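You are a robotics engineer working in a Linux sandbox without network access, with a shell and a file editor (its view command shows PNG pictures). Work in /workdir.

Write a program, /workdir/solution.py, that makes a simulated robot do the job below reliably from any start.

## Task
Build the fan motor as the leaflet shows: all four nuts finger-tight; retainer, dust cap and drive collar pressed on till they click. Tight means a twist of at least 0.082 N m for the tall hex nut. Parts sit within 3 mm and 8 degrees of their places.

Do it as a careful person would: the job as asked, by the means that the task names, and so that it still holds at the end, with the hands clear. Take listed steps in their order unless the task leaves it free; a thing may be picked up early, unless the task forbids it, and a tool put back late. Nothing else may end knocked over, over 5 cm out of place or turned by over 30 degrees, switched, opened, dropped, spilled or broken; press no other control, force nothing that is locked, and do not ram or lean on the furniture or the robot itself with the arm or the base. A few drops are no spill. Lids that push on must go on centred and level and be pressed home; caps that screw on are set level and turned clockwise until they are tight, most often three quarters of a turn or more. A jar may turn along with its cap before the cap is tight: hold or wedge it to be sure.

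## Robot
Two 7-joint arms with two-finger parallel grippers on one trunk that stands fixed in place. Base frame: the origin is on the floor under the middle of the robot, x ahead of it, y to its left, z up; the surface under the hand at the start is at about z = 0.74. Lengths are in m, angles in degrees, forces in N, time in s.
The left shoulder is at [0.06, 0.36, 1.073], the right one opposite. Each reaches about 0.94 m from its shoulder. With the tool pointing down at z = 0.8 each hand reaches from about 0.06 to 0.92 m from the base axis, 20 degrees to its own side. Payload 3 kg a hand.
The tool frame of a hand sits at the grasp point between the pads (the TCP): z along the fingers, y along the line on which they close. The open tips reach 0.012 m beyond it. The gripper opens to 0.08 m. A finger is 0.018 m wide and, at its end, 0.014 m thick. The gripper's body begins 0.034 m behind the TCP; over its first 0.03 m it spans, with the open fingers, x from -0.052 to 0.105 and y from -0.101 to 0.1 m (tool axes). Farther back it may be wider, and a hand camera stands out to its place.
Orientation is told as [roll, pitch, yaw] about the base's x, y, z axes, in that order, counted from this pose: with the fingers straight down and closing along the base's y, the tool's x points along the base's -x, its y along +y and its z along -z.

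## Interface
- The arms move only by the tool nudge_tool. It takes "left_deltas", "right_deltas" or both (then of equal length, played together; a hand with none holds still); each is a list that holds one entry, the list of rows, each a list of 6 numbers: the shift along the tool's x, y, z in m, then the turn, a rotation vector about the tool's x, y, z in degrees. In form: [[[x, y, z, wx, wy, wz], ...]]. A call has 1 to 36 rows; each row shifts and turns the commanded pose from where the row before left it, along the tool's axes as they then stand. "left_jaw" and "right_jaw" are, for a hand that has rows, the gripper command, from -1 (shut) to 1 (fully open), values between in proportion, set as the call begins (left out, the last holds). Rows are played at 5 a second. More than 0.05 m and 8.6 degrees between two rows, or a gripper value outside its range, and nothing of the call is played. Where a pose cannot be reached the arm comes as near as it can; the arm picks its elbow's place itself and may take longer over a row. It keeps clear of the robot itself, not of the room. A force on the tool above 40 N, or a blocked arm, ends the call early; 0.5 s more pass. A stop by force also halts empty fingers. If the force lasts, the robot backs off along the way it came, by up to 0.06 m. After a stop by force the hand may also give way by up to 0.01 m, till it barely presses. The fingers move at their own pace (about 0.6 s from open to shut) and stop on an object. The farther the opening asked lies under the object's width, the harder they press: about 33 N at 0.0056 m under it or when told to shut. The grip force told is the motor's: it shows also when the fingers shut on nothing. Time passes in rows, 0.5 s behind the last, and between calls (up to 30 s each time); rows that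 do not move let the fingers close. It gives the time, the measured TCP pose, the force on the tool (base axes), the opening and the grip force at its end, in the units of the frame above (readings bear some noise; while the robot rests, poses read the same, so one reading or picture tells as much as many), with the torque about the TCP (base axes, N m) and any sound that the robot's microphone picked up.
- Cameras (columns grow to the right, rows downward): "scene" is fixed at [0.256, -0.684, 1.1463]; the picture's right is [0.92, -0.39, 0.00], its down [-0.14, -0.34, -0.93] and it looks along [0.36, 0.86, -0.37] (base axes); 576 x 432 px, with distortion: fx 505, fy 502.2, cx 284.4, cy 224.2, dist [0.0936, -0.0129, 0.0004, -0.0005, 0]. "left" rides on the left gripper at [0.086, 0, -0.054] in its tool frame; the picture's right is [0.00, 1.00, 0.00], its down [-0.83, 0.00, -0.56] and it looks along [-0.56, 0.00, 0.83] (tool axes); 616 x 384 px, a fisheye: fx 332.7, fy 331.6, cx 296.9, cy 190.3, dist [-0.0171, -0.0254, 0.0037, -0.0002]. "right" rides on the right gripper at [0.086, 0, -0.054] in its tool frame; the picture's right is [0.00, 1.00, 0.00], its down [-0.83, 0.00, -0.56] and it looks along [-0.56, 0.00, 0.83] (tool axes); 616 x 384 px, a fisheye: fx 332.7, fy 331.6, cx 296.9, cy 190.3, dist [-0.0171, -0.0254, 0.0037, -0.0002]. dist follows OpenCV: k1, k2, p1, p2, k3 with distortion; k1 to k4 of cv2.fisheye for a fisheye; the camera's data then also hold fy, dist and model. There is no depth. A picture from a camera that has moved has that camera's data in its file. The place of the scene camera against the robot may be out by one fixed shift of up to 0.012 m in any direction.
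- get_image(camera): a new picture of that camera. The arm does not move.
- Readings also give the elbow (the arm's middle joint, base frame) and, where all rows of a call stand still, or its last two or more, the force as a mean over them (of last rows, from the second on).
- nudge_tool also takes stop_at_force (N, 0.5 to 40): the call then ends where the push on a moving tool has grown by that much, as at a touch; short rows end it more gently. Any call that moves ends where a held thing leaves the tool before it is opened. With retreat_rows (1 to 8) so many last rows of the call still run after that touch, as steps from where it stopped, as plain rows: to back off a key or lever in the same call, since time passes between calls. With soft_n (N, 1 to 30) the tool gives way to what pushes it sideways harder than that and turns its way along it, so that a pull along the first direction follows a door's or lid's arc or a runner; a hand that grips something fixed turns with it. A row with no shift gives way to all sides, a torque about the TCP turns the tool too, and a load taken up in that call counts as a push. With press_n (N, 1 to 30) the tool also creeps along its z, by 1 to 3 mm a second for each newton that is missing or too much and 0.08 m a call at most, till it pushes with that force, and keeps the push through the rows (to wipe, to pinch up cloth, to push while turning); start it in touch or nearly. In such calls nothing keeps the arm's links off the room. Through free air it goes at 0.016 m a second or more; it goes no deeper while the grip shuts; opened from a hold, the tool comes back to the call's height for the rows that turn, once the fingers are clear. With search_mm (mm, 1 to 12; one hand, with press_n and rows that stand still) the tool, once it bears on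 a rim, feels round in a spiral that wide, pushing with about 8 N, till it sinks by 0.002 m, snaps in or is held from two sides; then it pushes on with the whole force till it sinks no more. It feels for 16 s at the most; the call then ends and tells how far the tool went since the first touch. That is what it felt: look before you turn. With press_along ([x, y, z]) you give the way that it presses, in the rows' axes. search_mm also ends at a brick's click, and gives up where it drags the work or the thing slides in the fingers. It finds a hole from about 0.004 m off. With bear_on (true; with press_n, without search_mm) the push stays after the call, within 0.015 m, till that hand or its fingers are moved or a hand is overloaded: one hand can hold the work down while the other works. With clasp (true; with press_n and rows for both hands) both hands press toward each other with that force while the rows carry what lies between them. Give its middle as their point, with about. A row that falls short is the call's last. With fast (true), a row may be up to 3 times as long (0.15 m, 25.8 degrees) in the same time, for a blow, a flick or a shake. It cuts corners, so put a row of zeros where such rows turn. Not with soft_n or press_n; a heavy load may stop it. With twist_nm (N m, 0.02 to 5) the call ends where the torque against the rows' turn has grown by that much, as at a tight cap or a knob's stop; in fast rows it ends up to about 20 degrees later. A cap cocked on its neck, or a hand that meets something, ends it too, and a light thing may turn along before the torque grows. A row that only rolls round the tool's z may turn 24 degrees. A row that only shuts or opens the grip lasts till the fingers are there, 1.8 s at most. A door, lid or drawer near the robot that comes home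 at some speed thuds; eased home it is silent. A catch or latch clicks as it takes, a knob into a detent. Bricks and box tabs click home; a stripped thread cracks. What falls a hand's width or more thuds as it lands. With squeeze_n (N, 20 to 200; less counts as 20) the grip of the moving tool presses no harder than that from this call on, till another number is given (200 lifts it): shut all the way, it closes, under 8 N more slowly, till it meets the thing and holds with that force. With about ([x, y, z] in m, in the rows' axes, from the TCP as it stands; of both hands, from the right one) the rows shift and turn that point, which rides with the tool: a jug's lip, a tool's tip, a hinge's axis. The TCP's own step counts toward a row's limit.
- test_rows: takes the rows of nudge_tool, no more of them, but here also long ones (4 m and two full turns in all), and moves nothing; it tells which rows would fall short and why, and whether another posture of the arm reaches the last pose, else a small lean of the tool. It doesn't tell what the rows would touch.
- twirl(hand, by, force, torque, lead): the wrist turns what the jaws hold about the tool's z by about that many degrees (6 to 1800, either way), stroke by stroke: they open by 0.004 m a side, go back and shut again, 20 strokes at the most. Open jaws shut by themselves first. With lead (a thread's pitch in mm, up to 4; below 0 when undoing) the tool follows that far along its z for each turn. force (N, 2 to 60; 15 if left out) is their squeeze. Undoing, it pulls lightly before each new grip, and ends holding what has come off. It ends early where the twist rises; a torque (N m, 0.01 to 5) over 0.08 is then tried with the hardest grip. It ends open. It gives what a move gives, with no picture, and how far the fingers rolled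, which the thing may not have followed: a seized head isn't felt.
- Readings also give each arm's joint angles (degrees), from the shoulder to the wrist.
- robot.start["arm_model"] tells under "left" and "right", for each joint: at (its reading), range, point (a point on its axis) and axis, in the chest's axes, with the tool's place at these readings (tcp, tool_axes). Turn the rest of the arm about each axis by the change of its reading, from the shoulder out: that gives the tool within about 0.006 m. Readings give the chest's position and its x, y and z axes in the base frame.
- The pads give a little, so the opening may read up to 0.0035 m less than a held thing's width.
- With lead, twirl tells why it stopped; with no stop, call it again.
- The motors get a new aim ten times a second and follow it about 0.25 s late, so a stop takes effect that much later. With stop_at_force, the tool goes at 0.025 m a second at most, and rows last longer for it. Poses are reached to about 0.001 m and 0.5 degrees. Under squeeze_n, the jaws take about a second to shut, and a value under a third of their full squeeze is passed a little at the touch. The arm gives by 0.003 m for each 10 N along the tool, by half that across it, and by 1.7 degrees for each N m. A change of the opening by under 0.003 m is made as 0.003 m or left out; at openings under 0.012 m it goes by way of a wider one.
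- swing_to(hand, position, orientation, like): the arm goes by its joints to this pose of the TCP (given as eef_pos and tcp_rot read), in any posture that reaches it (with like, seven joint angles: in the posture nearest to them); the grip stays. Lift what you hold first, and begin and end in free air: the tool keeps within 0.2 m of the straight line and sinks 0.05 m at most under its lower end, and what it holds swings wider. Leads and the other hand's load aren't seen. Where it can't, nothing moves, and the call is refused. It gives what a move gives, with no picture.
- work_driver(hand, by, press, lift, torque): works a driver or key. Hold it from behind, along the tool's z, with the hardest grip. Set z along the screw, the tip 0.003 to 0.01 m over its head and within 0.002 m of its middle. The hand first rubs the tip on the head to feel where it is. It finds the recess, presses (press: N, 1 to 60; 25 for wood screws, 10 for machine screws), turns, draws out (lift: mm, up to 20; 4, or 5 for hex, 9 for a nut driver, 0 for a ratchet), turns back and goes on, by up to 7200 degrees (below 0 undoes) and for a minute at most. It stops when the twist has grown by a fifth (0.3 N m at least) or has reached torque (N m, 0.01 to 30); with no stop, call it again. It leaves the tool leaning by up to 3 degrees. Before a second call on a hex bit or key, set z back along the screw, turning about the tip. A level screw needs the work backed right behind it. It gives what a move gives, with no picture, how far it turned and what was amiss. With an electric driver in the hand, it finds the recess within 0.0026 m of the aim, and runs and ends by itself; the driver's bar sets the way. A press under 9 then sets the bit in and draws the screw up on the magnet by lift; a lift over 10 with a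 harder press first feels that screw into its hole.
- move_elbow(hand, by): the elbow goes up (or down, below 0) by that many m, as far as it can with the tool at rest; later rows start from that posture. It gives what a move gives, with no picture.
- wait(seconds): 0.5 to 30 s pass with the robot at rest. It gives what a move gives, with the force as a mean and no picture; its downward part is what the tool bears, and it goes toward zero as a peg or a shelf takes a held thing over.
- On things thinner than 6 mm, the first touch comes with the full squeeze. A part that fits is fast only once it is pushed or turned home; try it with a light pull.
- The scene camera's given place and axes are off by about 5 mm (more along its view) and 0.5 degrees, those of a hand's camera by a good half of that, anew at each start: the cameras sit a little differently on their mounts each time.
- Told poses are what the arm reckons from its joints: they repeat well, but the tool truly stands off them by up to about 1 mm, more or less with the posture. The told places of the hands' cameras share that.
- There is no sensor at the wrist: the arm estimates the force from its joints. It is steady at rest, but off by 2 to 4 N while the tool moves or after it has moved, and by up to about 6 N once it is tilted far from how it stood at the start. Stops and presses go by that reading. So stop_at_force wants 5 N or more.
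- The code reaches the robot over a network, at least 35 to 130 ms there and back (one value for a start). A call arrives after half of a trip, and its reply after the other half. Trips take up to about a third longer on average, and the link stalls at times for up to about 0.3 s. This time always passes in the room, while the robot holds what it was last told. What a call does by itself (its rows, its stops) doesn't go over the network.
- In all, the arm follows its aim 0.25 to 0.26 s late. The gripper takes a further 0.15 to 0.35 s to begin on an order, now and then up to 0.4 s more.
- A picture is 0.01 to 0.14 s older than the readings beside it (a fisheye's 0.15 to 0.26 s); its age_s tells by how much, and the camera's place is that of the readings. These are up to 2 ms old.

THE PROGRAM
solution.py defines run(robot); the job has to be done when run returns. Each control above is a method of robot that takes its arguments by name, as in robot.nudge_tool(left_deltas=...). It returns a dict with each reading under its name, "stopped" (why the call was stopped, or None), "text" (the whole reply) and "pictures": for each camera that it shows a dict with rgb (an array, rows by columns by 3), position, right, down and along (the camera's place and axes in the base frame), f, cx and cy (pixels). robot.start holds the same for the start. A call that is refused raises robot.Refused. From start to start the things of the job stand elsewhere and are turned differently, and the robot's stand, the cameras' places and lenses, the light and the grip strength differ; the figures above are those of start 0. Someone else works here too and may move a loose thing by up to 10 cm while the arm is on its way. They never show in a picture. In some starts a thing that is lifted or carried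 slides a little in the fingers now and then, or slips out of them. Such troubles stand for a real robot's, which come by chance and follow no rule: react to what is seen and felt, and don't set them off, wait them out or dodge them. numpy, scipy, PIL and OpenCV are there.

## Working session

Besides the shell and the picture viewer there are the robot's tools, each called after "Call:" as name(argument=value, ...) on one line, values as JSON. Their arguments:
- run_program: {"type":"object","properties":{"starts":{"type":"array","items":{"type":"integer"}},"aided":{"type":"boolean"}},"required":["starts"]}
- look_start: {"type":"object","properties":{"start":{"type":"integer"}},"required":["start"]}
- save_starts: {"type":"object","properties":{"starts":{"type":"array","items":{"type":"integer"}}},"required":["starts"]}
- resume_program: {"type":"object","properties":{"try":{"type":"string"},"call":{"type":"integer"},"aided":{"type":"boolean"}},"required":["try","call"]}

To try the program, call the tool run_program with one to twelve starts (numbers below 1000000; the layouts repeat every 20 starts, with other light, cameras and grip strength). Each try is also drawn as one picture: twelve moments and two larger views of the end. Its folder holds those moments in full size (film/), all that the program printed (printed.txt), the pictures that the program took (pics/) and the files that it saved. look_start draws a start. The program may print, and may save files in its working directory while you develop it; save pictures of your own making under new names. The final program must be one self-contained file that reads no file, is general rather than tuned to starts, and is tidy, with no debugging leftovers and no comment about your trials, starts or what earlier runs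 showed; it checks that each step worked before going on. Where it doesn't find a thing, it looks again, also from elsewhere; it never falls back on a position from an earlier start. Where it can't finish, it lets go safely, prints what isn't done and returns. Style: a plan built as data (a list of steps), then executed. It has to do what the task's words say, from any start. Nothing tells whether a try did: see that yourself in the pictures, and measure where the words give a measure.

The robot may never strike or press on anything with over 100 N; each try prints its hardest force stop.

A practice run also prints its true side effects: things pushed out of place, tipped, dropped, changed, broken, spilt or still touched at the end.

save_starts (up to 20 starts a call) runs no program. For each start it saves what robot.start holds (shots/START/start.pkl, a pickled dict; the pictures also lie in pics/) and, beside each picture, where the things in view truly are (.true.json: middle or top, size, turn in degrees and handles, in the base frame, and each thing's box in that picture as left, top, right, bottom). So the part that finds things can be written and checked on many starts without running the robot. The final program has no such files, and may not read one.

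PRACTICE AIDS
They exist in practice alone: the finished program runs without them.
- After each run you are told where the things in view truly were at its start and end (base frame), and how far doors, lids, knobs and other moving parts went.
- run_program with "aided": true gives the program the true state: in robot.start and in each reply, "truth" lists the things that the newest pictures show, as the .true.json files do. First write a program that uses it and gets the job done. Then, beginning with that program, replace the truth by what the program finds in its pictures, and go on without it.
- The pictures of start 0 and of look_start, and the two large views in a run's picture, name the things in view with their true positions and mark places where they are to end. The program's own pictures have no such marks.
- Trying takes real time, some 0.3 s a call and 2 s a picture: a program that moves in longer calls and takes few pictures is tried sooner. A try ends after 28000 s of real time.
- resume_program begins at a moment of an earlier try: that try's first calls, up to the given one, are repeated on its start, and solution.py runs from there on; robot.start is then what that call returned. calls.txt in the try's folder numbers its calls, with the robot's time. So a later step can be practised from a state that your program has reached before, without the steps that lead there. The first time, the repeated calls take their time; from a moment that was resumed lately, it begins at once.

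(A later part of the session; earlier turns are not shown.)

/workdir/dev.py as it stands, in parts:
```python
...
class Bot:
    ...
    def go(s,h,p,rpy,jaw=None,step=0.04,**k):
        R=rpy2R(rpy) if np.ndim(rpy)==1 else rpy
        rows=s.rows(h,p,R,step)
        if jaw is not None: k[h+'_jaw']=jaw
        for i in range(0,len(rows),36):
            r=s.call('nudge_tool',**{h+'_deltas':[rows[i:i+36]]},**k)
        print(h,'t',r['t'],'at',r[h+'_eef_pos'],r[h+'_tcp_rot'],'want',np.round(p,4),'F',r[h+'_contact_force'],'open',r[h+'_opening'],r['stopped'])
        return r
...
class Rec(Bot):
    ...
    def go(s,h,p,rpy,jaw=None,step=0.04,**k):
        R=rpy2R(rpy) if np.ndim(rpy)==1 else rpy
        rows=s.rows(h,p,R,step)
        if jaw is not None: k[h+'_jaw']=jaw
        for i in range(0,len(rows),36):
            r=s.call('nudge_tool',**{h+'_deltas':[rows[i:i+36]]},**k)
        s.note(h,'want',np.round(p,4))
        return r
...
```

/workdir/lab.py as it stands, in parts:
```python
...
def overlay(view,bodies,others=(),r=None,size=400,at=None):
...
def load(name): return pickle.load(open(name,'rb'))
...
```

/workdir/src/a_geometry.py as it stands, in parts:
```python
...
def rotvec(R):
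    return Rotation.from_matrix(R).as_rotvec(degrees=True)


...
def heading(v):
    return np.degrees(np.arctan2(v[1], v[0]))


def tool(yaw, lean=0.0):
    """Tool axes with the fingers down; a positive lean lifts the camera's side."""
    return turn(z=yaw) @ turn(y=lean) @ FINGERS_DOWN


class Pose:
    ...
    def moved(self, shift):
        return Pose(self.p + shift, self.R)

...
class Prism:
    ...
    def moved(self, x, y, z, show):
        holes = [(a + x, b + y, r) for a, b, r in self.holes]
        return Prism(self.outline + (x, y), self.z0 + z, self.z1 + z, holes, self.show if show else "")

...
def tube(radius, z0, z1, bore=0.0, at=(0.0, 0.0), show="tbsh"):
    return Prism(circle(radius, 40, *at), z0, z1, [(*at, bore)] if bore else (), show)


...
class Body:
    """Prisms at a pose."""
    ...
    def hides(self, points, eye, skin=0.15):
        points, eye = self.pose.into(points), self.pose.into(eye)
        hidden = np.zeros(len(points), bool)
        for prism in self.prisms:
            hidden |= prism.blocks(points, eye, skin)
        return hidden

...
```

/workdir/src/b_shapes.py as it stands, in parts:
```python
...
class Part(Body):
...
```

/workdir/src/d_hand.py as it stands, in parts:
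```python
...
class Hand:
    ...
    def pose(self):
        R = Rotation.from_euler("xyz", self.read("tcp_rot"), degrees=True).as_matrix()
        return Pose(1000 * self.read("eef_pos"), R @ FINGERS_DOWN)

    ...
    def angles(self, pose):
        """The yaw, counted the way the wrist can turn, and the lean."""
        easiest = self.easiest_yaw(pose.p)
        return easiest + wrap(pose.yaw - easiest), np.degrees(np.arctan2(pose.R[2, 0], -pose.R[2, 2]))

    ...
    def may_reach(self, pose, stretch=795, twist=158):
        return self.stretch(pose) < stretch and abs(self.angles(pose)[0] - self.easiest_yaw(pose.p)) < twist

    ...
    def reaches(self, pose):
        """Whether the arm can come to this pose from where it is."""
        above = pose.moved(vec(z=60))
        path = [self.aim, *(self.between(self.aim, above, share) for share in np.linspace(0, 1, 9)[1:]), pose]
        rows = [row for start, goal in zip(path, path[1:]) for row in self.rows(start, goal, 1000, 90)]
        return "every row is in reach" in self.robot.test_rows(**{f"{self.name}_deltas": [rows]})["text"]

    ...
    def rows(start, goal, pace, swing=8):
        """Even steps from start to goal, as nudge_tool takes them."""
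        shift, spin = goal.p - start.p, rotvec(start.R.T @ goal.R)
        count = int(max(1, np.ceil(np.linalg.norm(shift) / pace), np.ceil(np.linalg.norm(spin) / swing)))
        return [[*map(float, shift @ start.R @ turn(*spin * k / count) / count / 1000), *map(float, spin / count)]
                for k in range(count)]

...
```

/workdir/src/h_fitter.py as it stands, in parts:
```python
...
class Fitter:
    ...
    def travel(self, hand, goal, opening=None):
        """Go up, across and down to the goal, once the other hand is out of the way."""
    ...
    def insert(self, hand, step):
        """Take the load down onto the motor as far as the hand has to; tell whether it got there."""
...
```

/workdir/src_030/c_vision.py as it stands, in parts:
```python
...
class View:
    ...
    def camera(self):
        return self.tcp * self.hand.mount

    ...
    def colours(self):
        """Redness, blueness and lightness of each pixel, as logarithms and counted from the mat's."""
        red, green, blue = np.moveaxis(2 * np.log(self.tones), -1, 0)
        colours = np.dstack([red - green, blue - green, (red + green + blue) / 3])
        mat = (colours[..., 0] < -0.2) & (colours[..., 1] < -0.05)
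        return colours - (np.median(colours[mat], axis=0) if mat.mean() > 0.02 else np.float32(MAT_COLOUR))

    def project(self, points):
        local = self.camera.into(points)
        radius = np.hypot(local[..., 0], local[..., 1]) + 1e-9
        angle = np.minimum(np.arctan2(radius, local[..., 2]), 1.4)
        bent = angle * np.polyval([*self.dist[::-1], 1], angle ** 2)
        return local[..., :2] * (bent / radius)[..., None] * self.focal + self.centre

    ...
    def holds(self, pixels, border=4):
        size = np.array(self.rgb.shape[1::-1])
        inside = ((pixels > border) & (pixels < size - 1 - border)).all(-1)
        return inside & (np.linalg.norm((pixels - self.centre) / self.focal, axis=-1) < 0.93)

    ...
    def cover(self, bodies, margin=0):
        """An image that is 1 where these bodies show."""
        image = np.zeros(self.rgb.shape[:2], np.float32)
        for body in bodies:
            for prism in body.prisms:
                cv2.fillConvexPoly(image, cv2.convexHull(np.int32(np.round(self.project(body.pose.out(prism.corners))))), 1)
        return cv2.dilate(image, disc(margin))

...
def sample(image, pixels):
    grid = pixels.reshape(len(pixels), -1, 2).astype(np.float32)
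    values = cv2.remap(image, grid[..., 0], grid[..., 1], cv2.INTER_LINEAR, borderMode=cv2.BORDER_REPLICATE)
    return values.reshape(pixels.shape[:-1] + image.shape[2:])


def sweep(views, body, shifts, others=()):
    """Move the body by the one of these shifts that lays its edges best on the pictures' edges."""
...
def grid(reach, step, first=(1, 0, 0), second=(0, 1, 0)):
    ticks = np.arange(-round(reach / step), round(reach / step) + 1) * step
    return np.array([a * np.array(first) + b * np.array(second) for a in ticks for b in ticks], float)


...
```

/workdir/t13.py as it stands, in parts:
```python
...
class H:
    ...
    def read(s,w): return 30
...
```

```bash
cd /workdir && sed -n '287p' runs/031_start22/calls.txt; sed -n '692p' runs/031_start28/calls.txt; sed -n '589p' runs/031_start38/calls.txt; grep "^ #[0-9]* l" runs/031_start22/log.txt | head -75 | cut -c1-70 | awk 'NR%1==0' | tr '\n' '|' | cut -c1-6000
```

```text
287 438.4 s nudge_tool
692 1013.4 s nudge_tool
589 925.3 s nudge_tool
 #3 l  [469.4, 250.3, 1049.2] [-0.2, -0.2, -0.1] F [-0.3, -0.3, 1.3] M| #4 l  [469.8, 249.8, 1049.4] [-0.1, -0.2, -0.1] F [0.4, -1.8, 0.6] Mz| #6 l  [399.5, 470.1, 1002.4] [-0.3, -0.2, -0.2] F [1.3, -1.2, 1.2] Mz| #7 l  [399.6, 470.0, 1002.3] [-0.1, -0.2, -0.1] F [1.1, -1.1, 1.7] Mz| #41 l  [564.9, 118.4, 899.6] [0.0, 20.2, 0.0] F [0.8, 0.8, 1.9] Mz 0.| #42 l  [564.7, 118.9, 899.5] [-0.1, 20.1, 0.0] F [0.2, -0.4, 1.9] Mz | #44 l  [674.8, 118.2, 899.6] [0.2, 10.2, -0.1] F [0.8, 0.7, -0.2] Mz | #45 l  [674.7, 118.5, 899.3] [0.2, 10.1, 0.0] F [0.8, 0.0, -0.7] Mz 0| #47 l  [765.2, 118.5, 899.8] [-0.1, 0.2, -0.1] F [0.1, 1.3, -0.2] Mz | #48 l  [764.9, 118.5, 899.5] [-0.1, 0.1, -0.1] F [-1.1, 0.3, -0.6] Mz| #50 l  [765.6, 286.3, 900.4] [-0.2, 0.1, -0.2] F [-0.6, -0.1, 2.9]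 Mz| #51 l  [765.5, 287.4, 899.9] [-0.1, 0.1, -0.1] F [0.2, -1.0, 2.5] Mz | #53 l  [674.8, 287.4, 899.9] [0.0, 9.8, 0.0] F [1.4, 0.2, 1.2] Mz 0.0| #54 l  [675.3, 287.5, 899.7] [0.0, 9.9, 0.0] F [1.4, 0.4, 1.1] Mz 0.0| #56 l  [565.2, 287.9, 899.4] [0.0, 20.0, -0.1] F [1.9, -1.4, 0.9] Mz | #57 l  [565.4, 288.0, 899.5] [0.0, 20.0, -0.1] F [1.9, -1.3, 0.6] Mz | #59 l  [685.2, -52.0, 898.9] [0.1, 0.2, -33.5] F [0.9, 1.1, 1.1] Mz 0| #60 l  [684.8, -52.3, 899.3] [0.0, 0.1, -33.5] F [-0.3, 0.0, 1.4] Mz | #61 l  [684.4, -50.7, 900.7] [0.0, 0.1, -33.5] F [1.8, 0.0, 1.7] Mz 0| #63 l  [684.7, -51.1, 860.4] [-0.2, 0.3, 61.5] F [1.0, 0.1, 2.1] Mz -| #65 l  [684.6, -50.5, 865.6] [-0.2, 25.1, 61.6] F [1.4, -1.0, 1.4] Mz| #67 l  [684.2, -51.1, 871.0] [0.0, -20.1, -33.4] F [0.5, 0.9, 0.7] Mz| #69 l  [684.7, -50.5, 860.4] [0.1, -0.1, -33.4] F [-0.9, -1.1, 1.2] M| #71 l  [684.4, -50.9, 860.6] [0.1, 0.1, -128.3] F [-0.6, -0.3, 2.0] M| #73 l  [684.6, -50.7, 866.3] [0.2, 25.2, -128.5] F [0.1, 0.6, 0.7] Mz| #75 l  [684.6, -51.0, 888.2] [0.2, 25.2, -128.5] F [0.2, 0.7, 1.2] Mz| #76 l  [398.9, 470.3, 1002.5] [-0.2, 0.0, -0.1] F [2.0, -0.4, 0.3] Mz| #77 l  [399.0, 470.4, 1002.5] [-0.2, 0.0, -0.1] F [1.7, -0.3, -1.7] M| #112 l  [843.7, 464.4, 864.1] [0.1, -29.9, -62.6] F [1.9, 0.1, 2.5] M| #113 l  [844.0, 464.6, 827.0] [0.1, -29.9, -62.6] F [-0.7, 1.3, -0.1]| #116 l  [844.1, 464.3, 868.2] [0.0, -29.9, -62.6] F [2.6, 0.6, 0.8] M| #117 l  [893.9, 472.2, 869.4] [-0.4, -25.1, 7.6] F [0.9, 0.5, 0.9] Mz| #118 l  [893.7, 470.3, 827.8] [-0.3, -25.1, 7.5] F [0.9, 0.7, 1.7] Mz| #121 l  [894.0, 470.7, 868.1] [-0.3, -25.1, 7.5] F [1.7, 0.6, 0.0] Mz| #122 l  [844.4, 464.8, 868.5] [-0.3, -30.1, 78.1] F [0.8, -1.4, 2.5] | #123 l  [844.3, 463.7, 827.5] [-0.3, -30.1, 77.9] F [0.4, -0.8, 2.0] | #126 l  [399.0, 470.1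, 1002.5] [0.0, -0.4, 0.2] F [2.1, 0.1, 0.9] Mz | #127 l  [399.6, 470.8, 1002.7] [0.0, -0.1, 0.2] F [1.3, 0.0, 0.2] Mz | #142 l  [693.7, 335.1, 813.6] [-0.1, 0.0, -72.2] F [0.3, 1.2, 0.0] Mz| #143 l  [693.5, 335.4, 813.5] [0.1, 0.1, -72.2] F [1.4, -1.2, 0.7] Mz| #146 l  [693.9, 334.6, 814.0] [-0.1, 0.0, -2.3] F [0.7, 0.5, 0.2] Mz | #147 l  [693.9, 335.1, 813.9] [-0.1, 0.0, -2.4] F [0.2, 0.7, 0.2] Mz | #150 l  [694.0, 334.9, 813.7] [0.0, -0.1, 67.8] F [1.7, 0.1, 1.8] Mz | #151 l  [694.0, 334.8, 813.5] [0.0, -0.1, 67.6] F [1.7, 0.0, 1.9] Mz | #155 l  [400.9, 470.2, 1002.3] [0.0, -0.2, 0.1] F [2.3, 0.1, -0.2] Mz| #156 l  [400.8, 470.6, 1002.5] [0.0, 0.0, 0.2] F [1.3, -0.1, 0.5] Mz | #253 l  [756.0, 16.6, 818.0] [0.0, -24.8, -79.9] F [-1.5, 1.5, 0.3] M| #254 l  [755.4, 15.7, 818.0] [0.0, -24.8, -79.9] F [1.0, 0.6, 0.7] Mz| #256 l  [755.3, 15.8, 813.2] [0.0, -24.8, -79.9] F [0.7, 0.7, -0.9] M| #257 l  [755.7, 15.8, 763.5] [0.0, -24.8, -79.9] F [0.1, 0.6, 1.7] Mz| #258 l  [755.7, 15.6, 763.9] [0.0, -24.8, -79.9] F [1.3, 1.1, 0.8] Mz| #259 l  [755.1, 16.6, 762.8] [0.0, -24.8, -79.9] F [0.5, 1.3, 1.6] Mz| #261 l  [755.1, 16.6, 762.8] [0.0, -24.8, -79.9] F [0.5, 1.7, 1.1] Mz| #262 l  [755.1, 16.7, 803.0] [0.0, -24.8, -79.9] F [1.3, 0.9, -0.4] M| #266 l  [650.7, 94.4, 798.5] [0.2, -23.9, -80.1] F [1.3, 0.6, 0.2] Mz| #267 l  [650.8, 94.2, 785.0] [0.2, -23.9, -80.1] F [0.4, 0.5, 0.4] Mz| #268 l  [650.9, 94.3, 767.6] [0.2, -23.9, -80.1] F [0.8, 1.3, 1.3] Mz| #269 l  [650.9, 94.2, 763.2] [0.2, -24.0, -80.1] F [1.7, -0.1, 4.4] M| #270 l  [651.0, 95.4, 763.0] [0.2, -23.9, -80.1] F [1.2, 0.7, 0.4] Mz| #271 l  [651.0, 95.4, 762.9] [0.2, -23.9, -80.1] F [1.5, 0.4, 0.0] Mz| #272 l  [651.0, 95.4, 802.7] [0.2, -23.9, -80.1] F [0.7, 0.3, -0.2] M| #274 l  [651.1, 95.1, 804.8] [0.2, -23.9, -80.1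] F [1.5, 0.0, -0.2] M| #275 l  [651.7, 92.3, 818.4] [-0.1, 0.0, 0.0] F [1.1, -1.5, 2.9] Mz -| #276 l  [651.5, 91.8, 818.5] [-0.1, 0.0, -0.2] F [0.6, -1.6, 1.4] Mz | #277 l  [651.2, 90.4, 818.4] [-0.1, 0.0, -0.2] F [1.4, 0.7, -0.1] Mz | #279 l  [650.7, 90.9, 813.1] [-0.1, 0.0, -0.2] F [-0.1, 0.1, 2.6] Mz | #280 l  [651.3, 90.9, 762.6] [-0.1, 0.0, -0.2] F [0.3, -2.1, 1.7] Mz | #281 l  [651.2, 90.8, 763.1] [-0.1, 0.0, -0.2] F [1.2, 0.4, 1.4] Mz 0| #282 l  [651.4, 91.7, 764.1] [-0.1, 0.0, -0.2] F [1.1, -1.0, 2.5] Mz | #284 l  [651.4, 91.7, 764.2] [-0.1, 0.0, 0.1] F [-0.8, -0.4, 2.9] Mz | #285 l  [650.9, 91.5, 803.6] [-0.1, 0.0, 0.1] F [0.2, 0.0, -0.4] Mz 0| #287 l  [651.0, 92.0, 855.7] [-0.1, 0.0, 0.1] F [1.8, 0.3, -0.5] Mz -| #288 l  [677.6, -11.6, 855.2] [0.1, -0.2, 0.1] F [1.3, -0.2, 2.6] Mz | #289 l  [677.7, -11.5, 855.6] [0.0, -0.2, 0.1] F [1.4, -0.2, 2.6] Mz | #290 l  [677.7, -11.6, 855.6] [0.0, -0.2, 0.1] F [1.3, -0.3, 2.6] Mz |
```

```bash
cd /workdir && cat > solution.py <<'EOF'
import sys
sys.path.insert(0, '/workdir')
from lab import *
def run(robot):
    f=Fitter(robot); rng=np.random.default_rng(1)
    def q(h): return h.read('joint angles').round().astype(int).tolist()
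    def like(h,pose):
        b=heading(pose.p-h.shoulder)
        return [float(v) for v in (-h.side*b,10,0,120,0,60,h.side*(h.angles(pose)[0]-b))]
    def swing(h,pose):
        t=h.reply['t']
        try:
            h.reply=robot.swing_to(hand=h.name,position=[*map(float,pose.p/1000)],orientation=[*map(float,Rotation.from_matrix(pose.R@FINGERS_DOWN).as_euler('xyz',degrees=True))],like=like(h,pose))
            h.aim=h.pose
            print('   swing',q(h),(h.pose.p-pose.p).round(1),rotvec(h.pose.R@pose.R.T).round(1),'dt',round(h.reply['t']-t,1),h.reply['stopped'])
        except robot.Refused as e: print('   refused',e)
    for h in f.hands[::-1]: f.travel(h,h.home)
    for h in f.hands:
        for k in range(14):
            for goal in (Pose([rng.uniform(300,850),h.side*rng.uniform(0,470),890],tool(rng.uniform(-90,90),rng.choice([0,0,-25,20]))),Pose([rng.uniform(540,690),h.side*rng.uniform(-50,150),890],tool(0)),)+((h.home,) if k%2 else ()):
                if not h.may_reach(goal): continue
                f.travel(h,goal)
                print(h.name[0],goal.p.round(),np.round(h.angles(goal)),q(h),'short %.0f'%np.linalg.norm(h.pose.p-goal.p),'down' if h.reaches(goal.moved(vec(z=-125))) else 'NODOWN')
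                if abs(q(h)[2])>80:
                    h.go(Pose([*h.aim.p[:2],1000],h.aim.R),rest=2); swing(h,h.aim); h.go(goal,rest=2); print('   then',q(h))
        f.travel(h,h.home)
    h=f.hands[1]
    goal=Pose([310,-135,887],tool(0,-25)); f.travel(h,goal); print(q(h),h.reaches(goal.moved(vec(z=-125))))
    print(robot.test_rows(right_deltas=[h.rows(h.aim,goal.moved(vec(z=-125)),20)])['text'])
    h.go(Pose([*h.aim.p[:2],1000],h.aim.R),rest=2); swing(h,h.aim); h.go(goal,rest=2); print('   then',q(h))
    print(robot.test_rows(right_deltas=[h.rows(h.aim,goal.moved(vec(z=-125)),20)])['text'])
    f.travel(h,h.home)
EOF
```

```text
(no output)
```

Call:
run_program(starts=[0])

```text
start 0: the program ran to its end; ended at 382 s after 246 calls; force stops 0; side effects: none; picture: runs/032_start0/film.png
truly, at the start (base frame, m): bronze bush middle [0.531, 0.106, 0.755], turned -109.0 degrees; felt ring middle [0.57, 0.469, 0.752], turned 71.0 degrees; bronze bush middle [0.652, -0.132, 0.755], turned -32.0 degrees; felt ring middle [0.536, 0.0, 0.752], turned -35.0 degrees; wound stator middle [0.479, 0.18, 0.765], turned 153.0 degrees; motor rotor middle [0.742, 0.182, 0.801], turned 45.0 degrees; thrust washer middle [0.497, 0.4, 0.757], turned -90.0 degrees; shaft spacer middle [0.642, 0.199, 0.755], turned -176.0 degrees; front end bell middle [0.627, -0.05, 0.762], turned -90.0 degrees; stud sleeve middle [0.673, 0.007, 0.757], turned -103.0 degrees; stud sleeve middle [0.428, 0.006, 0.757], turned -77.0 degrees; stud sleeve middle [0.567, -0.216, 0.757], turned 98.0 degrees; stud sleeve middle [0.702, 0.105, 0.757], turned -39.0 degrees; bush retainer middle [0.585, 0.312, 0.753], turned 135.0 degrees; tall hex nut middle [0.599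, -0.249, 0.754], turned -146.0 degrees; tall hex nut middle [0.533, -0.19, 0.754], turned 160.0 degrees
truly, at the end (base frame, m): bronze bush middle [0.531, 0.106, 0.755], turned -109.0 degrees; felt ring middle [0.57, 0.469, 0.752], turned 71.0 degrees; bronze bush middle [0.652, -0.132, 0.755], turned -32.0 degrees; felt ring middle [0.536, 0.0, 0.752], turned -35.0 degrees; wound stator middle [0.479, 0.18, 0.765], turned 153.0 degrees; motor rotor middle [0.742, 0.182, 0.801], turned 45.0 degrees; thrust washer middle [0.497, 0.4, 0.757], turned -90.0 degrees; shaft spacer middle [0.642, 0.199, 0.755], turned -176.0 degrees; front end bell middle [0.627, -0.05, 0.762], turned -90.0 degrees; stud sleeve middle [0.673, 0.007, 0.757], turned -103.0 degrees; stud sleeve middle [0.428, 0.006, 0.757], turned -77.0 degrees; stud sleeve middle [0.567, -0.216, 0.757], turned 98.0 degrees; stud sleeve middle [0.702, 0.105, 0.757], turned -39.0 degrees; bush retainer middle [0.585, 0.312, 0.753], turned 135.0 degrees; tall hex nut middle [0.599, -0.249, 0.754], turned -146.0 degrees; tall hex nut middle [0.533, -0.19, 0.754], turned 160.0 degrees
] [0. 0.] [35, 33, -5, 100, 4, 48, 28] short 1 down
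r [ 400. -470. 1003.] [-0.  0.] [9, -32, -28, 158, -18, 53, -4] short 1 down
r [ 699. -307.  890.] [-12.  20.] [18, 41, -18, 85, 17, 76, 6] short 1 down
r [ 635. -112.  890.] [0. 0.] [37, 27, -14, 110, 10, 44, 17] short 1 down
r [ 488. -256.  890.] [-55.  20.] [30, 5, -22, 141, 28, 46, 42] short 1 down
r [689.   1. 890.] [0. 0.] [39, 44, -12, 82, 10, 56, 25] short 1 down
r [ 400. -470. 1003.] [-0.  0.] [15, -34, -34, 157, -22, 54, 0] short 0 down
r [441. -34. 890.] [-44.  20.] [40, 11, -4, 133, 31, 43, 56] short 1 down
r [645.  24. 890.] [0. 0.] [40, 38, -8, 90, 6, 52, 30] short 1 down
r [ 507. -198.  890.] [30. 20.] [28, 14, -7, 127, -2, 59, -8] short 0 down
r [608. -67. 890.] [0. 0.] [37, 26, -9, 111, 6, 43, 24] short 1 down
r [ 400. -470. 1003.] [-0.  0.] [11, -32, -30, 158, -19, 53, -3] short 1 down
r [ 762. -341.  890.] [-24.   0.] [20, 41, -22, 89, 18, 54, 16] short 1 down
r [595.  28. 890.] [0. 0.] [48, 32, -13, 101, 9, 47, 31] short 1 down
r [ 412. -133.  890.] [-33.   0.] [53, -2, -21, 153, -2, 29, 68] short 1 down
r [587. -65. 890.] [0. 0.] [47, 24, -18, 116, 10, 42, 22] short 1 down
r [ 400. -470. 1003.] [-0.  0.] [19, -35, -38, 157, -26, 55, 2] short 1 down
r [ 834. -364.  890.] [ 52. -25.] [14, 49, -24, 79, 52, 50, -86] short 1 down
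r [ 630. -134.  890.] [0. 0.] [66, 35, -48, 112, 35, 49, -1] short 1 down
r [ 679. -235.  890.] [-76.  20.] [50, 42, -51, 103, 58, 67, 49] short 1 down
r [613.   7. 890.] [0. 0.] [72, 42, -45, 99, 36, 54, 13] short 1 down
r [ 400. -470. 1003.] [-0.  0.] [39, -50, -56, 155, -44, 66, 17] short 1 down
r [ 373. -238.  890.] [51. 20.] [92, -17, -69, 154, -30, 56, -3] short 1 down
r [655. -55. 890.] [0. 0.] [69, 46, -50, 97, 42, 57, 3] short 0 down
r [ 382. -454.  890.] [-18.   0.] [113, 26, -119, 165, 41, 35, -27] short 1 down
   swing [-17, -33, 1, 162, 1, 51, 1] [ 0.2 -0.2  0.2] [ 0.2 -0.1 -0.1] dt 5.6 None
   then [-17, -15, 1, 168, 0, 27, 2]
r [ 584. -119.  890.] [0. 0.] [6, 21, 18, 121, -10, 40, 32] short 1 down
r [ 400. -470. 1003.] [-0.  0.] [-17, -29, -1, 158, -1, 51, -17] short 1 down
[-31, -99, 84, 174, 91, 85, -24] True
every row is in reach
   swing [48, -54, -30, 174, -43, 49, 53] [-0.5  0.5 -0.5] [0.1 0.  0.1] dt 3.5 None
   then [72, -55, -50, 174, -69, 54, 78]
right hand would fall short: row 1, 2, 3, 4, 5, 6, 7, 8, 9, 10, 11 (row 1: the arm would meet the robot's body; short by 0.019 m and 1.0 degrees; another posture of the arm reaches the last pose)
```

```bash
cd /workdir && cat runs/032_start0/printed.txt | head -52
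```

```text
l [582. 447. 890.] [-64.  20.] [3, 16, -8, 126, -22, 48, -53] short 1 down
l [587.  35. 890.] [-0.  0.] [30, 25, 1, 112, -1, 43, 32] short 0 down
l [755. 192. 890.] [ 9. 20.] [12, 57, 0, 54, 7, 88, 19] short 1 down
l [544. 101. 890.] [-0.  0.] [26, 16, 2, 127, -1, 37, 29] short 0 down
l [ 400.  470. 1003.] [0. 0.] [3, -31, -21, 158, -14, 52, -7] short 0 down
l [596. 155. 890.] [52.  0.] [21, 19, 0, 122, 0, 39, 73] short 1 down
l [608. -23. 890.] [-0.  0.] [25, 33, 11, 99, -8, 48, 40] short 0 down
l [522.  96. 890.] [-43.   0.] [10, 14, 19, 131, -8, 36, -8] short 1 down
l [653.   6. 890.] [0. 0.] [22, 37, 10, 93, -8, 51, 35] short 1 down
l [ 400.  470. 1003.] [0. 0.] [-7, -29, -11, 158, -7, 51, -13] short 1 down
l [567. 461. 890.] [83.  0.] [-8, 11, -3, 134, 1, 35, 71] short 0 down
l [621.   5. 890.] [-0.  0.] [17, 33, 18, 101, -13, 48, 41] short 1 down
l [388. 456. 890.] [  3. -25.] [-23, -8, -15, 174, -62, -14, 28] short 1 NODOWN
l [557.  75. 890.] [-0.  0.] [41, 19, -12, 122, 6, 39, 26] short 1 down
l [ 400.  470. 1003.] [0. 0.] [15, -34, -34, 157, -23, 54, 0] short 1 down
l [727. 288. 890.] [75.  0.] [28, 36, -25, 98, 19, 50, 69] short 1 down
l [619.  42. 890.] [0. 0.] [37, 29, -8, 106, 6, 45, 26] short 1 down
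l [334. 301. 890.] [63.  0.] [54, -38, -58, 174, -51, 41, 109] short 1 NODOWN
l [629.   2. 890.] [0. 0.] [164, -56, -118, 95, -54, 64, 61] short 1 down
   swing [36, 25, -5, 94, 2, 60, 31] [ 0.1  0.2 -0.3] [-0.1  0.   0. ] dt 4.3 None
   then [36, 34, -4, 98, 3, 48, 30]
l [ 400.  470. 1003.] [0. 0.] [7, -32, -26, 158, -17, 52, -5] short 0 down
l [762. 239. 890.] [ 2. 20.] [16, 58, -13, 54, 14, 89, 6] short 0 down
l [562. 114. 890.] [0. 0.] [39, 18, -12, 125, 6, 38, 22] short 1 down
l [676. 370. 890.] [-56.  20.] [17, 32, -16, 102, -9, 60, -48] short 0 down
l [660. -12. 890.] [0. 0.] [42, 40, -12, 88, 10, 53, 26] short 1 down
l [ 400.  470. 1003.] [0. 0.] [15, -34, -34, 157, -23, 54, 0] short 1 down
l [345. 402. 890.] [65. 20.] [14, -20, -33, 168, 6, 43, 44] short 1 down
l [611.   5. 890.] [0. 0.] [43, 31, -11, 103, 7, 47, 29] short 1 down
l [304. 303. 890.] [40. 20.] [25, -26, -24, 173, 5, 45, 40] short 1 down
l [665.   6. 890.] [-0.  0.] [40, 39, -12, 90, 9, 52, 25] short 1 down
l [ 400.  470. 1003.] [0. 0.] [14, -34, -33, 157, -22, 54, -1] short 1 down
l [418. 300. 890.] [55. 20.] [27, -6, -23, 155, 21, 43, 42] short 1 down
l [563.  46. 890.] [0. 0.] [43, 22, -11, 118, 6, 40, 28] short 1 down
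l [544.  85. 890.] [0. 0.] [42, 17, -12, 126, 6, 38, 26] short 1 down
l [ 400.  470. 1003.] [0. 0.] [14, -34, -32, 157, -22, 54, -1] short 0 down
r [ 805. -389.  890.] [69.  0.] [4, 48, -9, 74, 8, 59, -75] short 1 down
r [ 577. -104.  890.] [0. 0.] [44, 20, -18, 122, 10, 39, 20] short 1 down
r [ 416. -391.  890.] [-79. -25.] [-20, -12, 21, 164, -45, 30, 118] short 1 down
r [664.  17. 890.] [0. 0.] [4, 47, 36, 85, -31, 58, 48] short 1 down
r [ 400. -470. 1003.] [-0.  0.] [-40, -31, 23, 158, 15, 52, -30] short 1 down
r [ 506. -149.  890.] [ 34. -25.] [-8, 9, 35, 152, 18, -5, -27] short 1 down
r [599.  49. 890.] [0. 0.] [41, 34, -5, 97, 3, 49, 35] short 1 down
r [ 444. -198.  890.] [-71.   0.] [42, -2, -19, 153, -2, 29, 95] short 1 down
r [635. -26. 890.] [0. 0.] [35, 33, -5, 100, 4, 48, 28] short 1 down
r [ 400. -470. 1003.] [-0.  0.] [9, -32, -28, 158, -18, 53, -4] short 1 down
r [ 699. -307.  890.] [-12.  20.] [18, 41, -18, 85, 17, 76, 6] short 1 down
r [ 635. -112.  890.] [0. 0.] [37, 27, -14, 110, 10, 44, 17] short 1 down
r [ 488. -256.  890.] [-55.  20.] [30, 5, -22, 141, 28, 46, 42] short 1 down
r [689.   1. 890.] [0. 0.] [39, 44, -12, 82, 10, 56, 25] short 1 down
r [ 400. -470. 1003.] [-0.  0.] [15, -34, -34, 157, -22, 54, 0] short 0 down
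r [441. -34. 890.] [-44.  20.] [40, 11, -4, 133, 31, 43, 56] short 1 down
```

```bash
cd /workdir && python3 - <<'EOF'
import glob,re,collections
d=collections.defaultdict(list)
for f in sorted(glob.glob('runs/03[01]_*/log.txt')):
    for l in open(f):
        m=re.match(r'find (.*?) \[(.*?), (.*?)\] \[(.*?)\]',l)
        if m:
            s=max(float(re.sub(r'[^0-9.]','',x.replace('np.float64','').replace('np.float32',''))) for x in (m[2],m[3]))
            d[m[1]].append((s,f.split('/')[1][:3]+'_'+f.split('/')[1][9:],m[4].split()[-1]))
for k,v in d.items():
    v.sort(); print(k,len(v),'median',v[len(v)//2][0],v[:9])
EOF
```

```text
bush 29 median 0.87 [(0.42, '031_35', '65.9'), (0.73, '030_4', '65.4'), (0.74, '030_5', '65.84'), (0.76, '031_34', '65.93'), (0.78, '031_32', '4.21'), (0.79, '031_34', '4.56'), (0.79, '031_38', '65.17'), (0.8, '031_31', '65.34'), (0.81, '030_6', '5.01')]
felt ring 30 median 0.83 [(0.34, '031_38', '66.31'), (0.36, '031_39', '68.1'), (0.72, '031_34', '8.27'), (0.75, '031_38', '69.37'), (0.75, '031_39', '9.23'), (0.76, '031_27', '69.67'), (0.76, '031_35', '69.42'), (0.77, '031_29', '8.63'), (0.78, '030_6', '8.61')]
retainer 17 median 0.75 [(0.61, '031_39', '10.2'), (0.62, '031_37', '10.73'), (0.66, '031_35', '10.69'), (0.69, '031_32', '10.94'), (0.7, '030_2', '10.19'), (0.72, '030_1', '10.37'), (0.72, '031_31', '10.31'), (0.73, '031_34', '10.26'), (0.75, '031_27', '10.52')]
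stator 18 median 0.93 [(0.14, '031_39', '13.78'), (0.87, '031_37', '16.15'), (0.87, '031_39', '14.72'), (0.9, '030_4', '15.93'), (0.92, '030_3', '15.03'), (0.92, '031_27', '15.44'), (0.92, '031_32', '15.33'), (0.93, '030_6', '15.76'), (0.93, '031_31', '15.52')]
washer 16 median 0.9 [(0.8, '030_5', '41.13'), (0.83, '030_4', '41.24'), (0.86, '031_23', '40.86'), (0.87, '030_1', '42.08'), (0.87, '030_3', '42.26'), (0.88, '030_6', '42.13'), (0.88, '031_27', '41.01'), (0.9, '031_31', '40.89'), (0.9, '031_39', '40.77')]
spacer 16 median 0.88 [(0.68, '030_6', '46.01'), (0.78, '030_4', '45.14'), (0.8, '031_37', '44.55'), (0.8, '031_39', '45.09'), (0.81, '030_3', '47.17'), (0.85, '031_38', '45.12'), (0.86, '031_29', '45.8'), (0.88, '030_1', '45.97'), (0.88, '030_5', '45.04')]
sleeve 60 median 0.78 [(0.42, '031_34', '41.34'), (0.51, '031_23', '42.52'), (0.6, '031_37', '41.38'), (0.6, '031_38', '39.58'), (0.6, '031_39', '39.31'), (0.61, '031_23', '42.05'), (0.65, '031_34', '41.88'), (0.66, '031_31', '41.48'), (0.67, '030_1', '41.6')]
bell 14 median 0.86 [(0.3, '031_39', '59.51'), (0.79, '031_28', '60.48'), (0.82, '031_35', '60.54'), (0.83, '030_5', '61.36'), (0.84, '031_31', '60.35'), (0.85, '031_39', '61.12'), (0.86, '031_27', '60.7'), (0.86, '031_29', '61.03'), (0.87, '031_32', '60.32')]
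nut 256 median 0.91 [(0.11, '031_39', '62.98'), (0.19, '031_39', '65.7'), (0.2, '031_39', '63.21'), (0.21, '031_39', '65.52'), (0.24, '031_28', '66.13'), (0.28, '031_28', '65.69'), (0.48, '031_32', '66.44'), (0.5, '031_29', '65.43'), (0.5, '031_29', '65.84')]
cap 10 median 0.81 [(0.68, '031_29', '71.35'), (0.75, '031_35', '71.59'), (0.77, '031_37', '71.54'), (0.77, '031_38', '71.85'), (0.8, '031_27', '71.39'), (0.81, '031_39', '72.45'), (0.84, '031_31', '71.8'), (0.86, '030_4', '72.16'), (0.87, '030_5', '72.18')]
collar 12 median 0.89 [(0.3, '031_39', '84.29'), (0.31, '031_39', '85.07'), (0.84, '031_29', '82.12'), (0.87, '030_5', '84.51'), (0.88, '031_38', '82.71'), (0.88, '031_39', '83.22'), (0.89, '031_37', '82.44'), (0.9, '031_34', '83.2'), (0.92, '031_27', '82.94')]
```

```bash
cd /workdir && cat > t17.py <<'EOF'
from lab import *
import re
rows=[]
for f in sorted(glob.glob('runs/031_*/vw/*_find.pkl')):
    v,b,o=load(f)
    if b[0].name=='sleeve':
        p=b[0]; s=fit([v],Part(p.name,p.pose),(0.3,0.3,3,.5,.5,.5),o,reaches=(1.5,))
        inside=v.cover([p])>0
        c=np.median(v.colours[inside],0)
        rows.append((s,f,c,overlay(v,b,o,size=200),overlay(v,[],o,r=45,size=200,at=p.middle)))
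rows.sort(key=lambda r:r[0])
for r in rows[:12]: print(round(r[0],2),r[1][5:],r[2])
cv2.imwrite('x.png',np.vstack([np.hstack([r[k] for r in rows[i:i+6]]) for i in (0,6) for k in (3,4)])[:,:,::-1])
EOF
python3 t17.py
```

```text
0.41 031_start34/vw/595_find.pkl [ 0.31  0.11 -0.82]
0.48 031_start23/vw/2060_find.pkl [ 0.33  0.11 -0.84]
0.58 031_start39/vw/830_find.pkl [ 0.28  0.11 -0.8 ]
0.61 031_start38/vw/607_find.pkl [ 0.36  0.02 -1.18]
0.61 031_start37/vw/457_find.pkl [ 0.26  0.09 -1.22]
0.61 031_start23/vw/521_find.pkl [ 0.29  0.1  -1.23]
0.62 031_start34/vw/546_find.pkl [ 0.26  0.1  -1.18]
0.66 031_start28/vw/467_find.pkl [ 0.27  0.11 -1.15]
0.68 031_start27/vw/497_find.pkl [ 0.25  0.1  -1.22]
0.68 031_start31/vw/480_find.pkl [ 0.27  0.04 -1.42]
0.71 031_start27/vw/562_find.pkl [ 0.26  0.09 -1.34]
0.71 031_start28/vw/529_find.pkl [ 0.24  0.1  -1.17]
```

View /workdir/x.png

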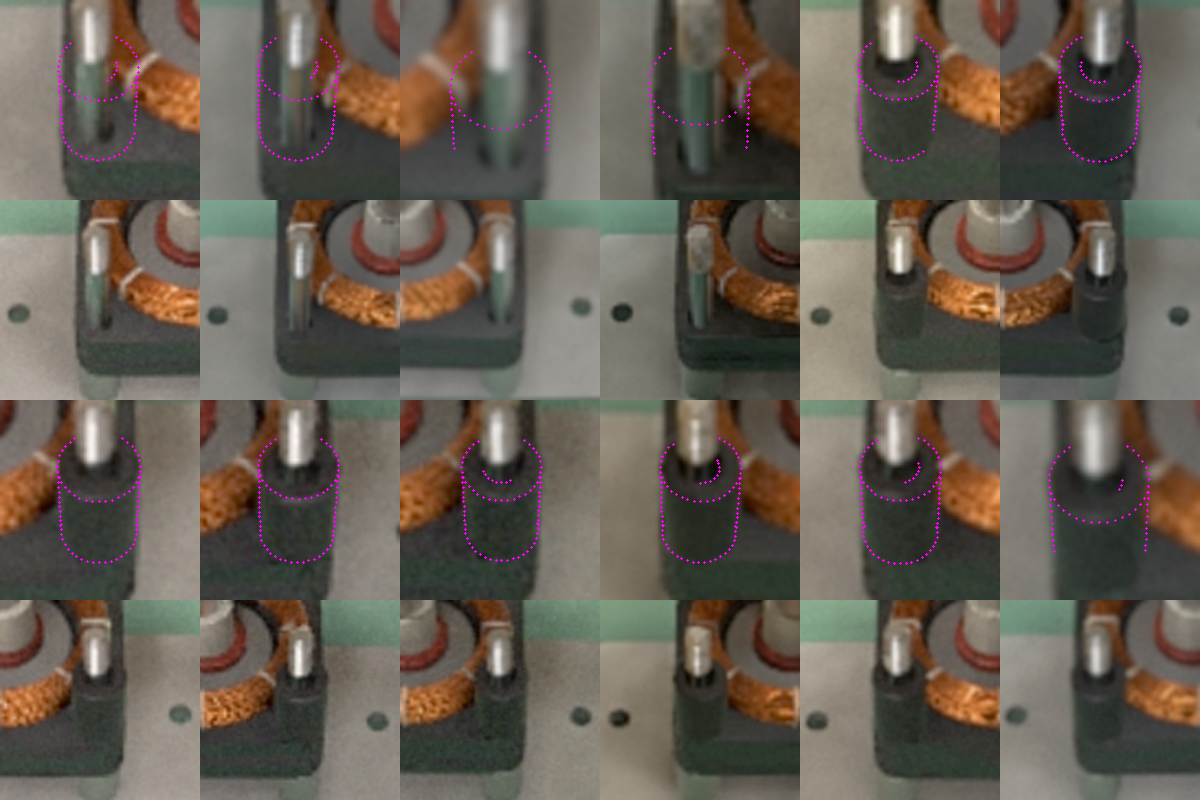

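```bash
cd /workdir && cat > t17.py <<'EOF'
from lab import *
import re,collections
rows=collections.defaultdict(list)
def plain(v,p,o):
    prism=p.prisms[0]
    ring=prism.outline*0.8
    pts=p.pose.out(np.vstack([np.c_[ring,np.full(len(ring),z)] for z in np.linspace(prism.z0,prism.z1,8)[1:]]))
    px=v.project(pts); seen=v.holds(px)
    for b in (v.fingers,*o): seen&=~b.hides(pts,v.camera.p,-0.8)
    if not seen.any(): return 0
    c=sample(v.colours,px[seen])
    return np.mean(np.linalg.norm(c[:,:2]-p.kind.colour[:2],axis=1)<0.25)
for f in sorted(glob.glob('runs/031_*/vw/*_find.pkl')):
    v,b,o=load(f); p=b[0]
    s=fit([v],Part(p.name,p.pose),(0.3,0.3,3,.5,.5,.5),o,reaches=(1.5,))
    rows[p.name].append((round(plain(v,p,o),2),round(s,2),f[14:16]+':'+f.split('/')[-1][:-9]))
for k,r in rows.items():
    r.sort(); print(k,len(r),r[len(r)//2][0],' '.join('%.2f/%.2f/%s'%x for x in r[:10]))
EOF
python3 t17.py
```

```text
bush 21 0.69 0.00/0.48/35:1189 0.49/0.79/38:1318 0.53/0.88/29:1879 0.59/0.88/37:1162 0.62/0.84/31:1201 0.63/0.72/34:1463 0.63/0.88/29:162 0.65/0.94/39:175 0.67/0.91/27:1290 0.68/0.90/27:211
felt ring 22 1.0 0.83/0.36/38:1339 0.84/0.40/39:2019 0.99/0.83/29:1914 1.00/0.75/39:200 1.00/0.77/34:185 1.00/0.78/35:1310 1.00/0.79/37:177 1.00/0.81/27:1325 1.00/0.81/29:189 1.00/0.83/38:1437
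sleeve 45 0.9 0.72/0.81/37:365 0.74/0.84/31:449 0.76/0.87/29:467 0.76/0.88/31:388 0.77/0.48/23:2060 0.79/0.61/38:607 0.79/0.80/37:424 0.81/0.87/32:432 0.82/0.79/38:586 0.82/0.90/28:407
bell 12 1.0 0.82/0.25/39:938 1.00/0.78/28:562 1.00/0.82/35:523 1.00/0.83/31:513 1.00/0.86/27:595 1.00/0.86/29:591 1.00/0.86/32:552 1.00/0.86/39:1045 1.00/0.87/38:639 1.00/0.88/34:738
retainer 11 1.0 1.00/0.68/35:211 1.00/0.69/32:277 1.00/0.69/37:209 1.00/0.70/39:233 1.00/0.75/27:322 1.00/0.76/29:220 1.00/0.77/31:232 1.00/0.78/23:220 1.00/0.80/28:238 1.00/0.80/38:234
stator 12 0.4 0.31/0.88/39:370 0.33/0.93/27:351 0.33/0.93/31:262 0.36/0.97/28:267 0.38/0.98/29:252 0.39/0.94/32:307 0.40/0.93/38:357 0.40/0.97/23:300 0.41/0.97/34:334 0.41/0.97/35:241
washer 11 0.83 0.60/0.95/34:398 0.72/0.88/27:413 0.74/0.96/35:302 0.76/0.96/32:372 0.81/0.96/38:419 0.83/0.88/39:437 0.85/0.93/29:407 0.90/0.86/23:365 0.90/0.92/28:333 0.91/0.90/31:328
spacer 11 1.0 1.00/0.78/39:780 1.00/0.82/37:335 1.00/0.86/23:418 1.00/0.87/38:467 1.00/0.88/29:436 1.00/0.92/32:400 1.00/0.92/34:426 1.00/0.92/35:348 1.00/0.96/27:440 1.00/0.97/28:379
nut 248 0.92 0.03/0.93/31:827 0.11/0.92/31:784 0.13/0.94/31:758 0.15/0.91/31:723 0.15/0.92/35:773 0.15/0.93/35:748 0.16/0.91/31:805 0.18/0.88/31:733 0.22/0.91/35:738 0.22/0.99/37:683
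cap 8 1.0 0.72/0.80/37:1228 0.79/0.69/29:1971 0.84/0.77/38:1466 1.00/0.72/35:1340 1.00/0.80/39:2185 1.00/0.82/27:1356 1.00/0.84/34:1528 1.00/0.86/31:1265
collar 10 0.44 0.00/0.26/39:2204 0.00/0.28/39:2274 0.22/0.95/31:1297 0.26/0.92/27:1386 0.39/0.94/35:1372 0.44/0.92/34:1562 0.46/0.93/37:1280 0.48/0.91/38:1500 0.50/0.84/29:2003 0.75/0.88/39:2364
```

```bash
cd /workdir && cat > t17.py <<'EOF'
from lab import *
import re,collections
rows=collections.defaultdict(list)
for f in sorted(glob.glob('runs/03[01]_*/vw/*_find.pkl')):
    v,b,o=load(f); p=b[0]
    if p.name!='sleeve': continue
    s=fit([v],Part(p.name,p.pose),(0.3,0.3,3,.5,.5,.5),o,reaches=(1.5,))
    stud=Body([tube(2.5,2,12,show='s')],p.pose)
    t=sweep([v],stud,grid(0.5,0.25),o)
    c=sample(v.colours,v.project(p.pose.out(np.outer(np.arange(2,10),UP))))
    rows[p.name].append((round(t,2),round(s,2),np.median(c[:,2]),f[7]+f[14:16]+':'+f.split('/')[-1][:-9]))
for k,r in rows.items():
    r.sort(reverse=True); print(k,len(r),r[len(r)//2][0],'\n'.join('%.2f/%.2f/%.2f/%s'%x for x in r[:12]))
EOF
python3 t17.py
```

```text
sleeve 60 0.0 0.43/0.78/-1.55/127:528
0.37/0.82/-1.39/04/:513
0.34/0.79/-1.57/03/:652
0.33/0.84/-1.42/134:576
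0.29/0.88/-2.10/131:388
0.28/0.78/-1.16/04/:481
0.27/0.79/-1.56/132:490
0.26/0.79/-1.59/04/:422
0.25/0.74/-1.59/131:417
0.24/0.81/-1.27/132:460
0.23/0.85/-1.69/05/:391
0.21/0.68/-1.59/131:480
```

```bash
cd /workdir && cat > t17.py <<'EOF'
from lab import *
rows=[]
for f in sorted(glob.glob('runs/03[01]_*/vw/*_find.pkl')):
    v,b,o=load(f); p=b[0]
    if p.name!='sleeve': continue
    s=fit([v],Part(p.name,p.pose),(0.3,0.3,3,.5,.5,.5),o,reaches=(1.5,))
    # the top face of the sleeve, and the stud seen through it
    top=sample(v.colours,v.project(p.pose.out(np.outer(np.arange(6,15),UP))))[:,2]
    rows.append((np.median(top),np.min(top),round(s,2),f[7]+f[14:16]+':'+f.split('/')[-1][:-9]))
rows.sort(reverse=True); print('\n'.join('%.2f/%.2f/%.2f/%s'%x for x in rows[:12])); print(rows[30])
EOF
python3 t17.py
```

```text
-0.48/-0.59/0.58/139:830
-0.53/-0.62/0.48/123:2060
-0.77/-0.84/0.41/134:595
-0.84/-0.88/0.61/138:607
-1.01/-1.44/0.82/04/:513
-1.03/-1.27/0.81/132:460
-1.03/-1.26/0.77/129:558
-1.08/-1.49/0.80/128:500
-1.09/-1.45/0.83/01/:434
-1.09/-1.23/0.76/135:430
-1.09/-1.30/0.66/128:467
-1.10/-1.21/0.72/01/:463
(np.float32(-1.1980398), np.float32(-1.6021295), 0.8, '01/:375')
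```

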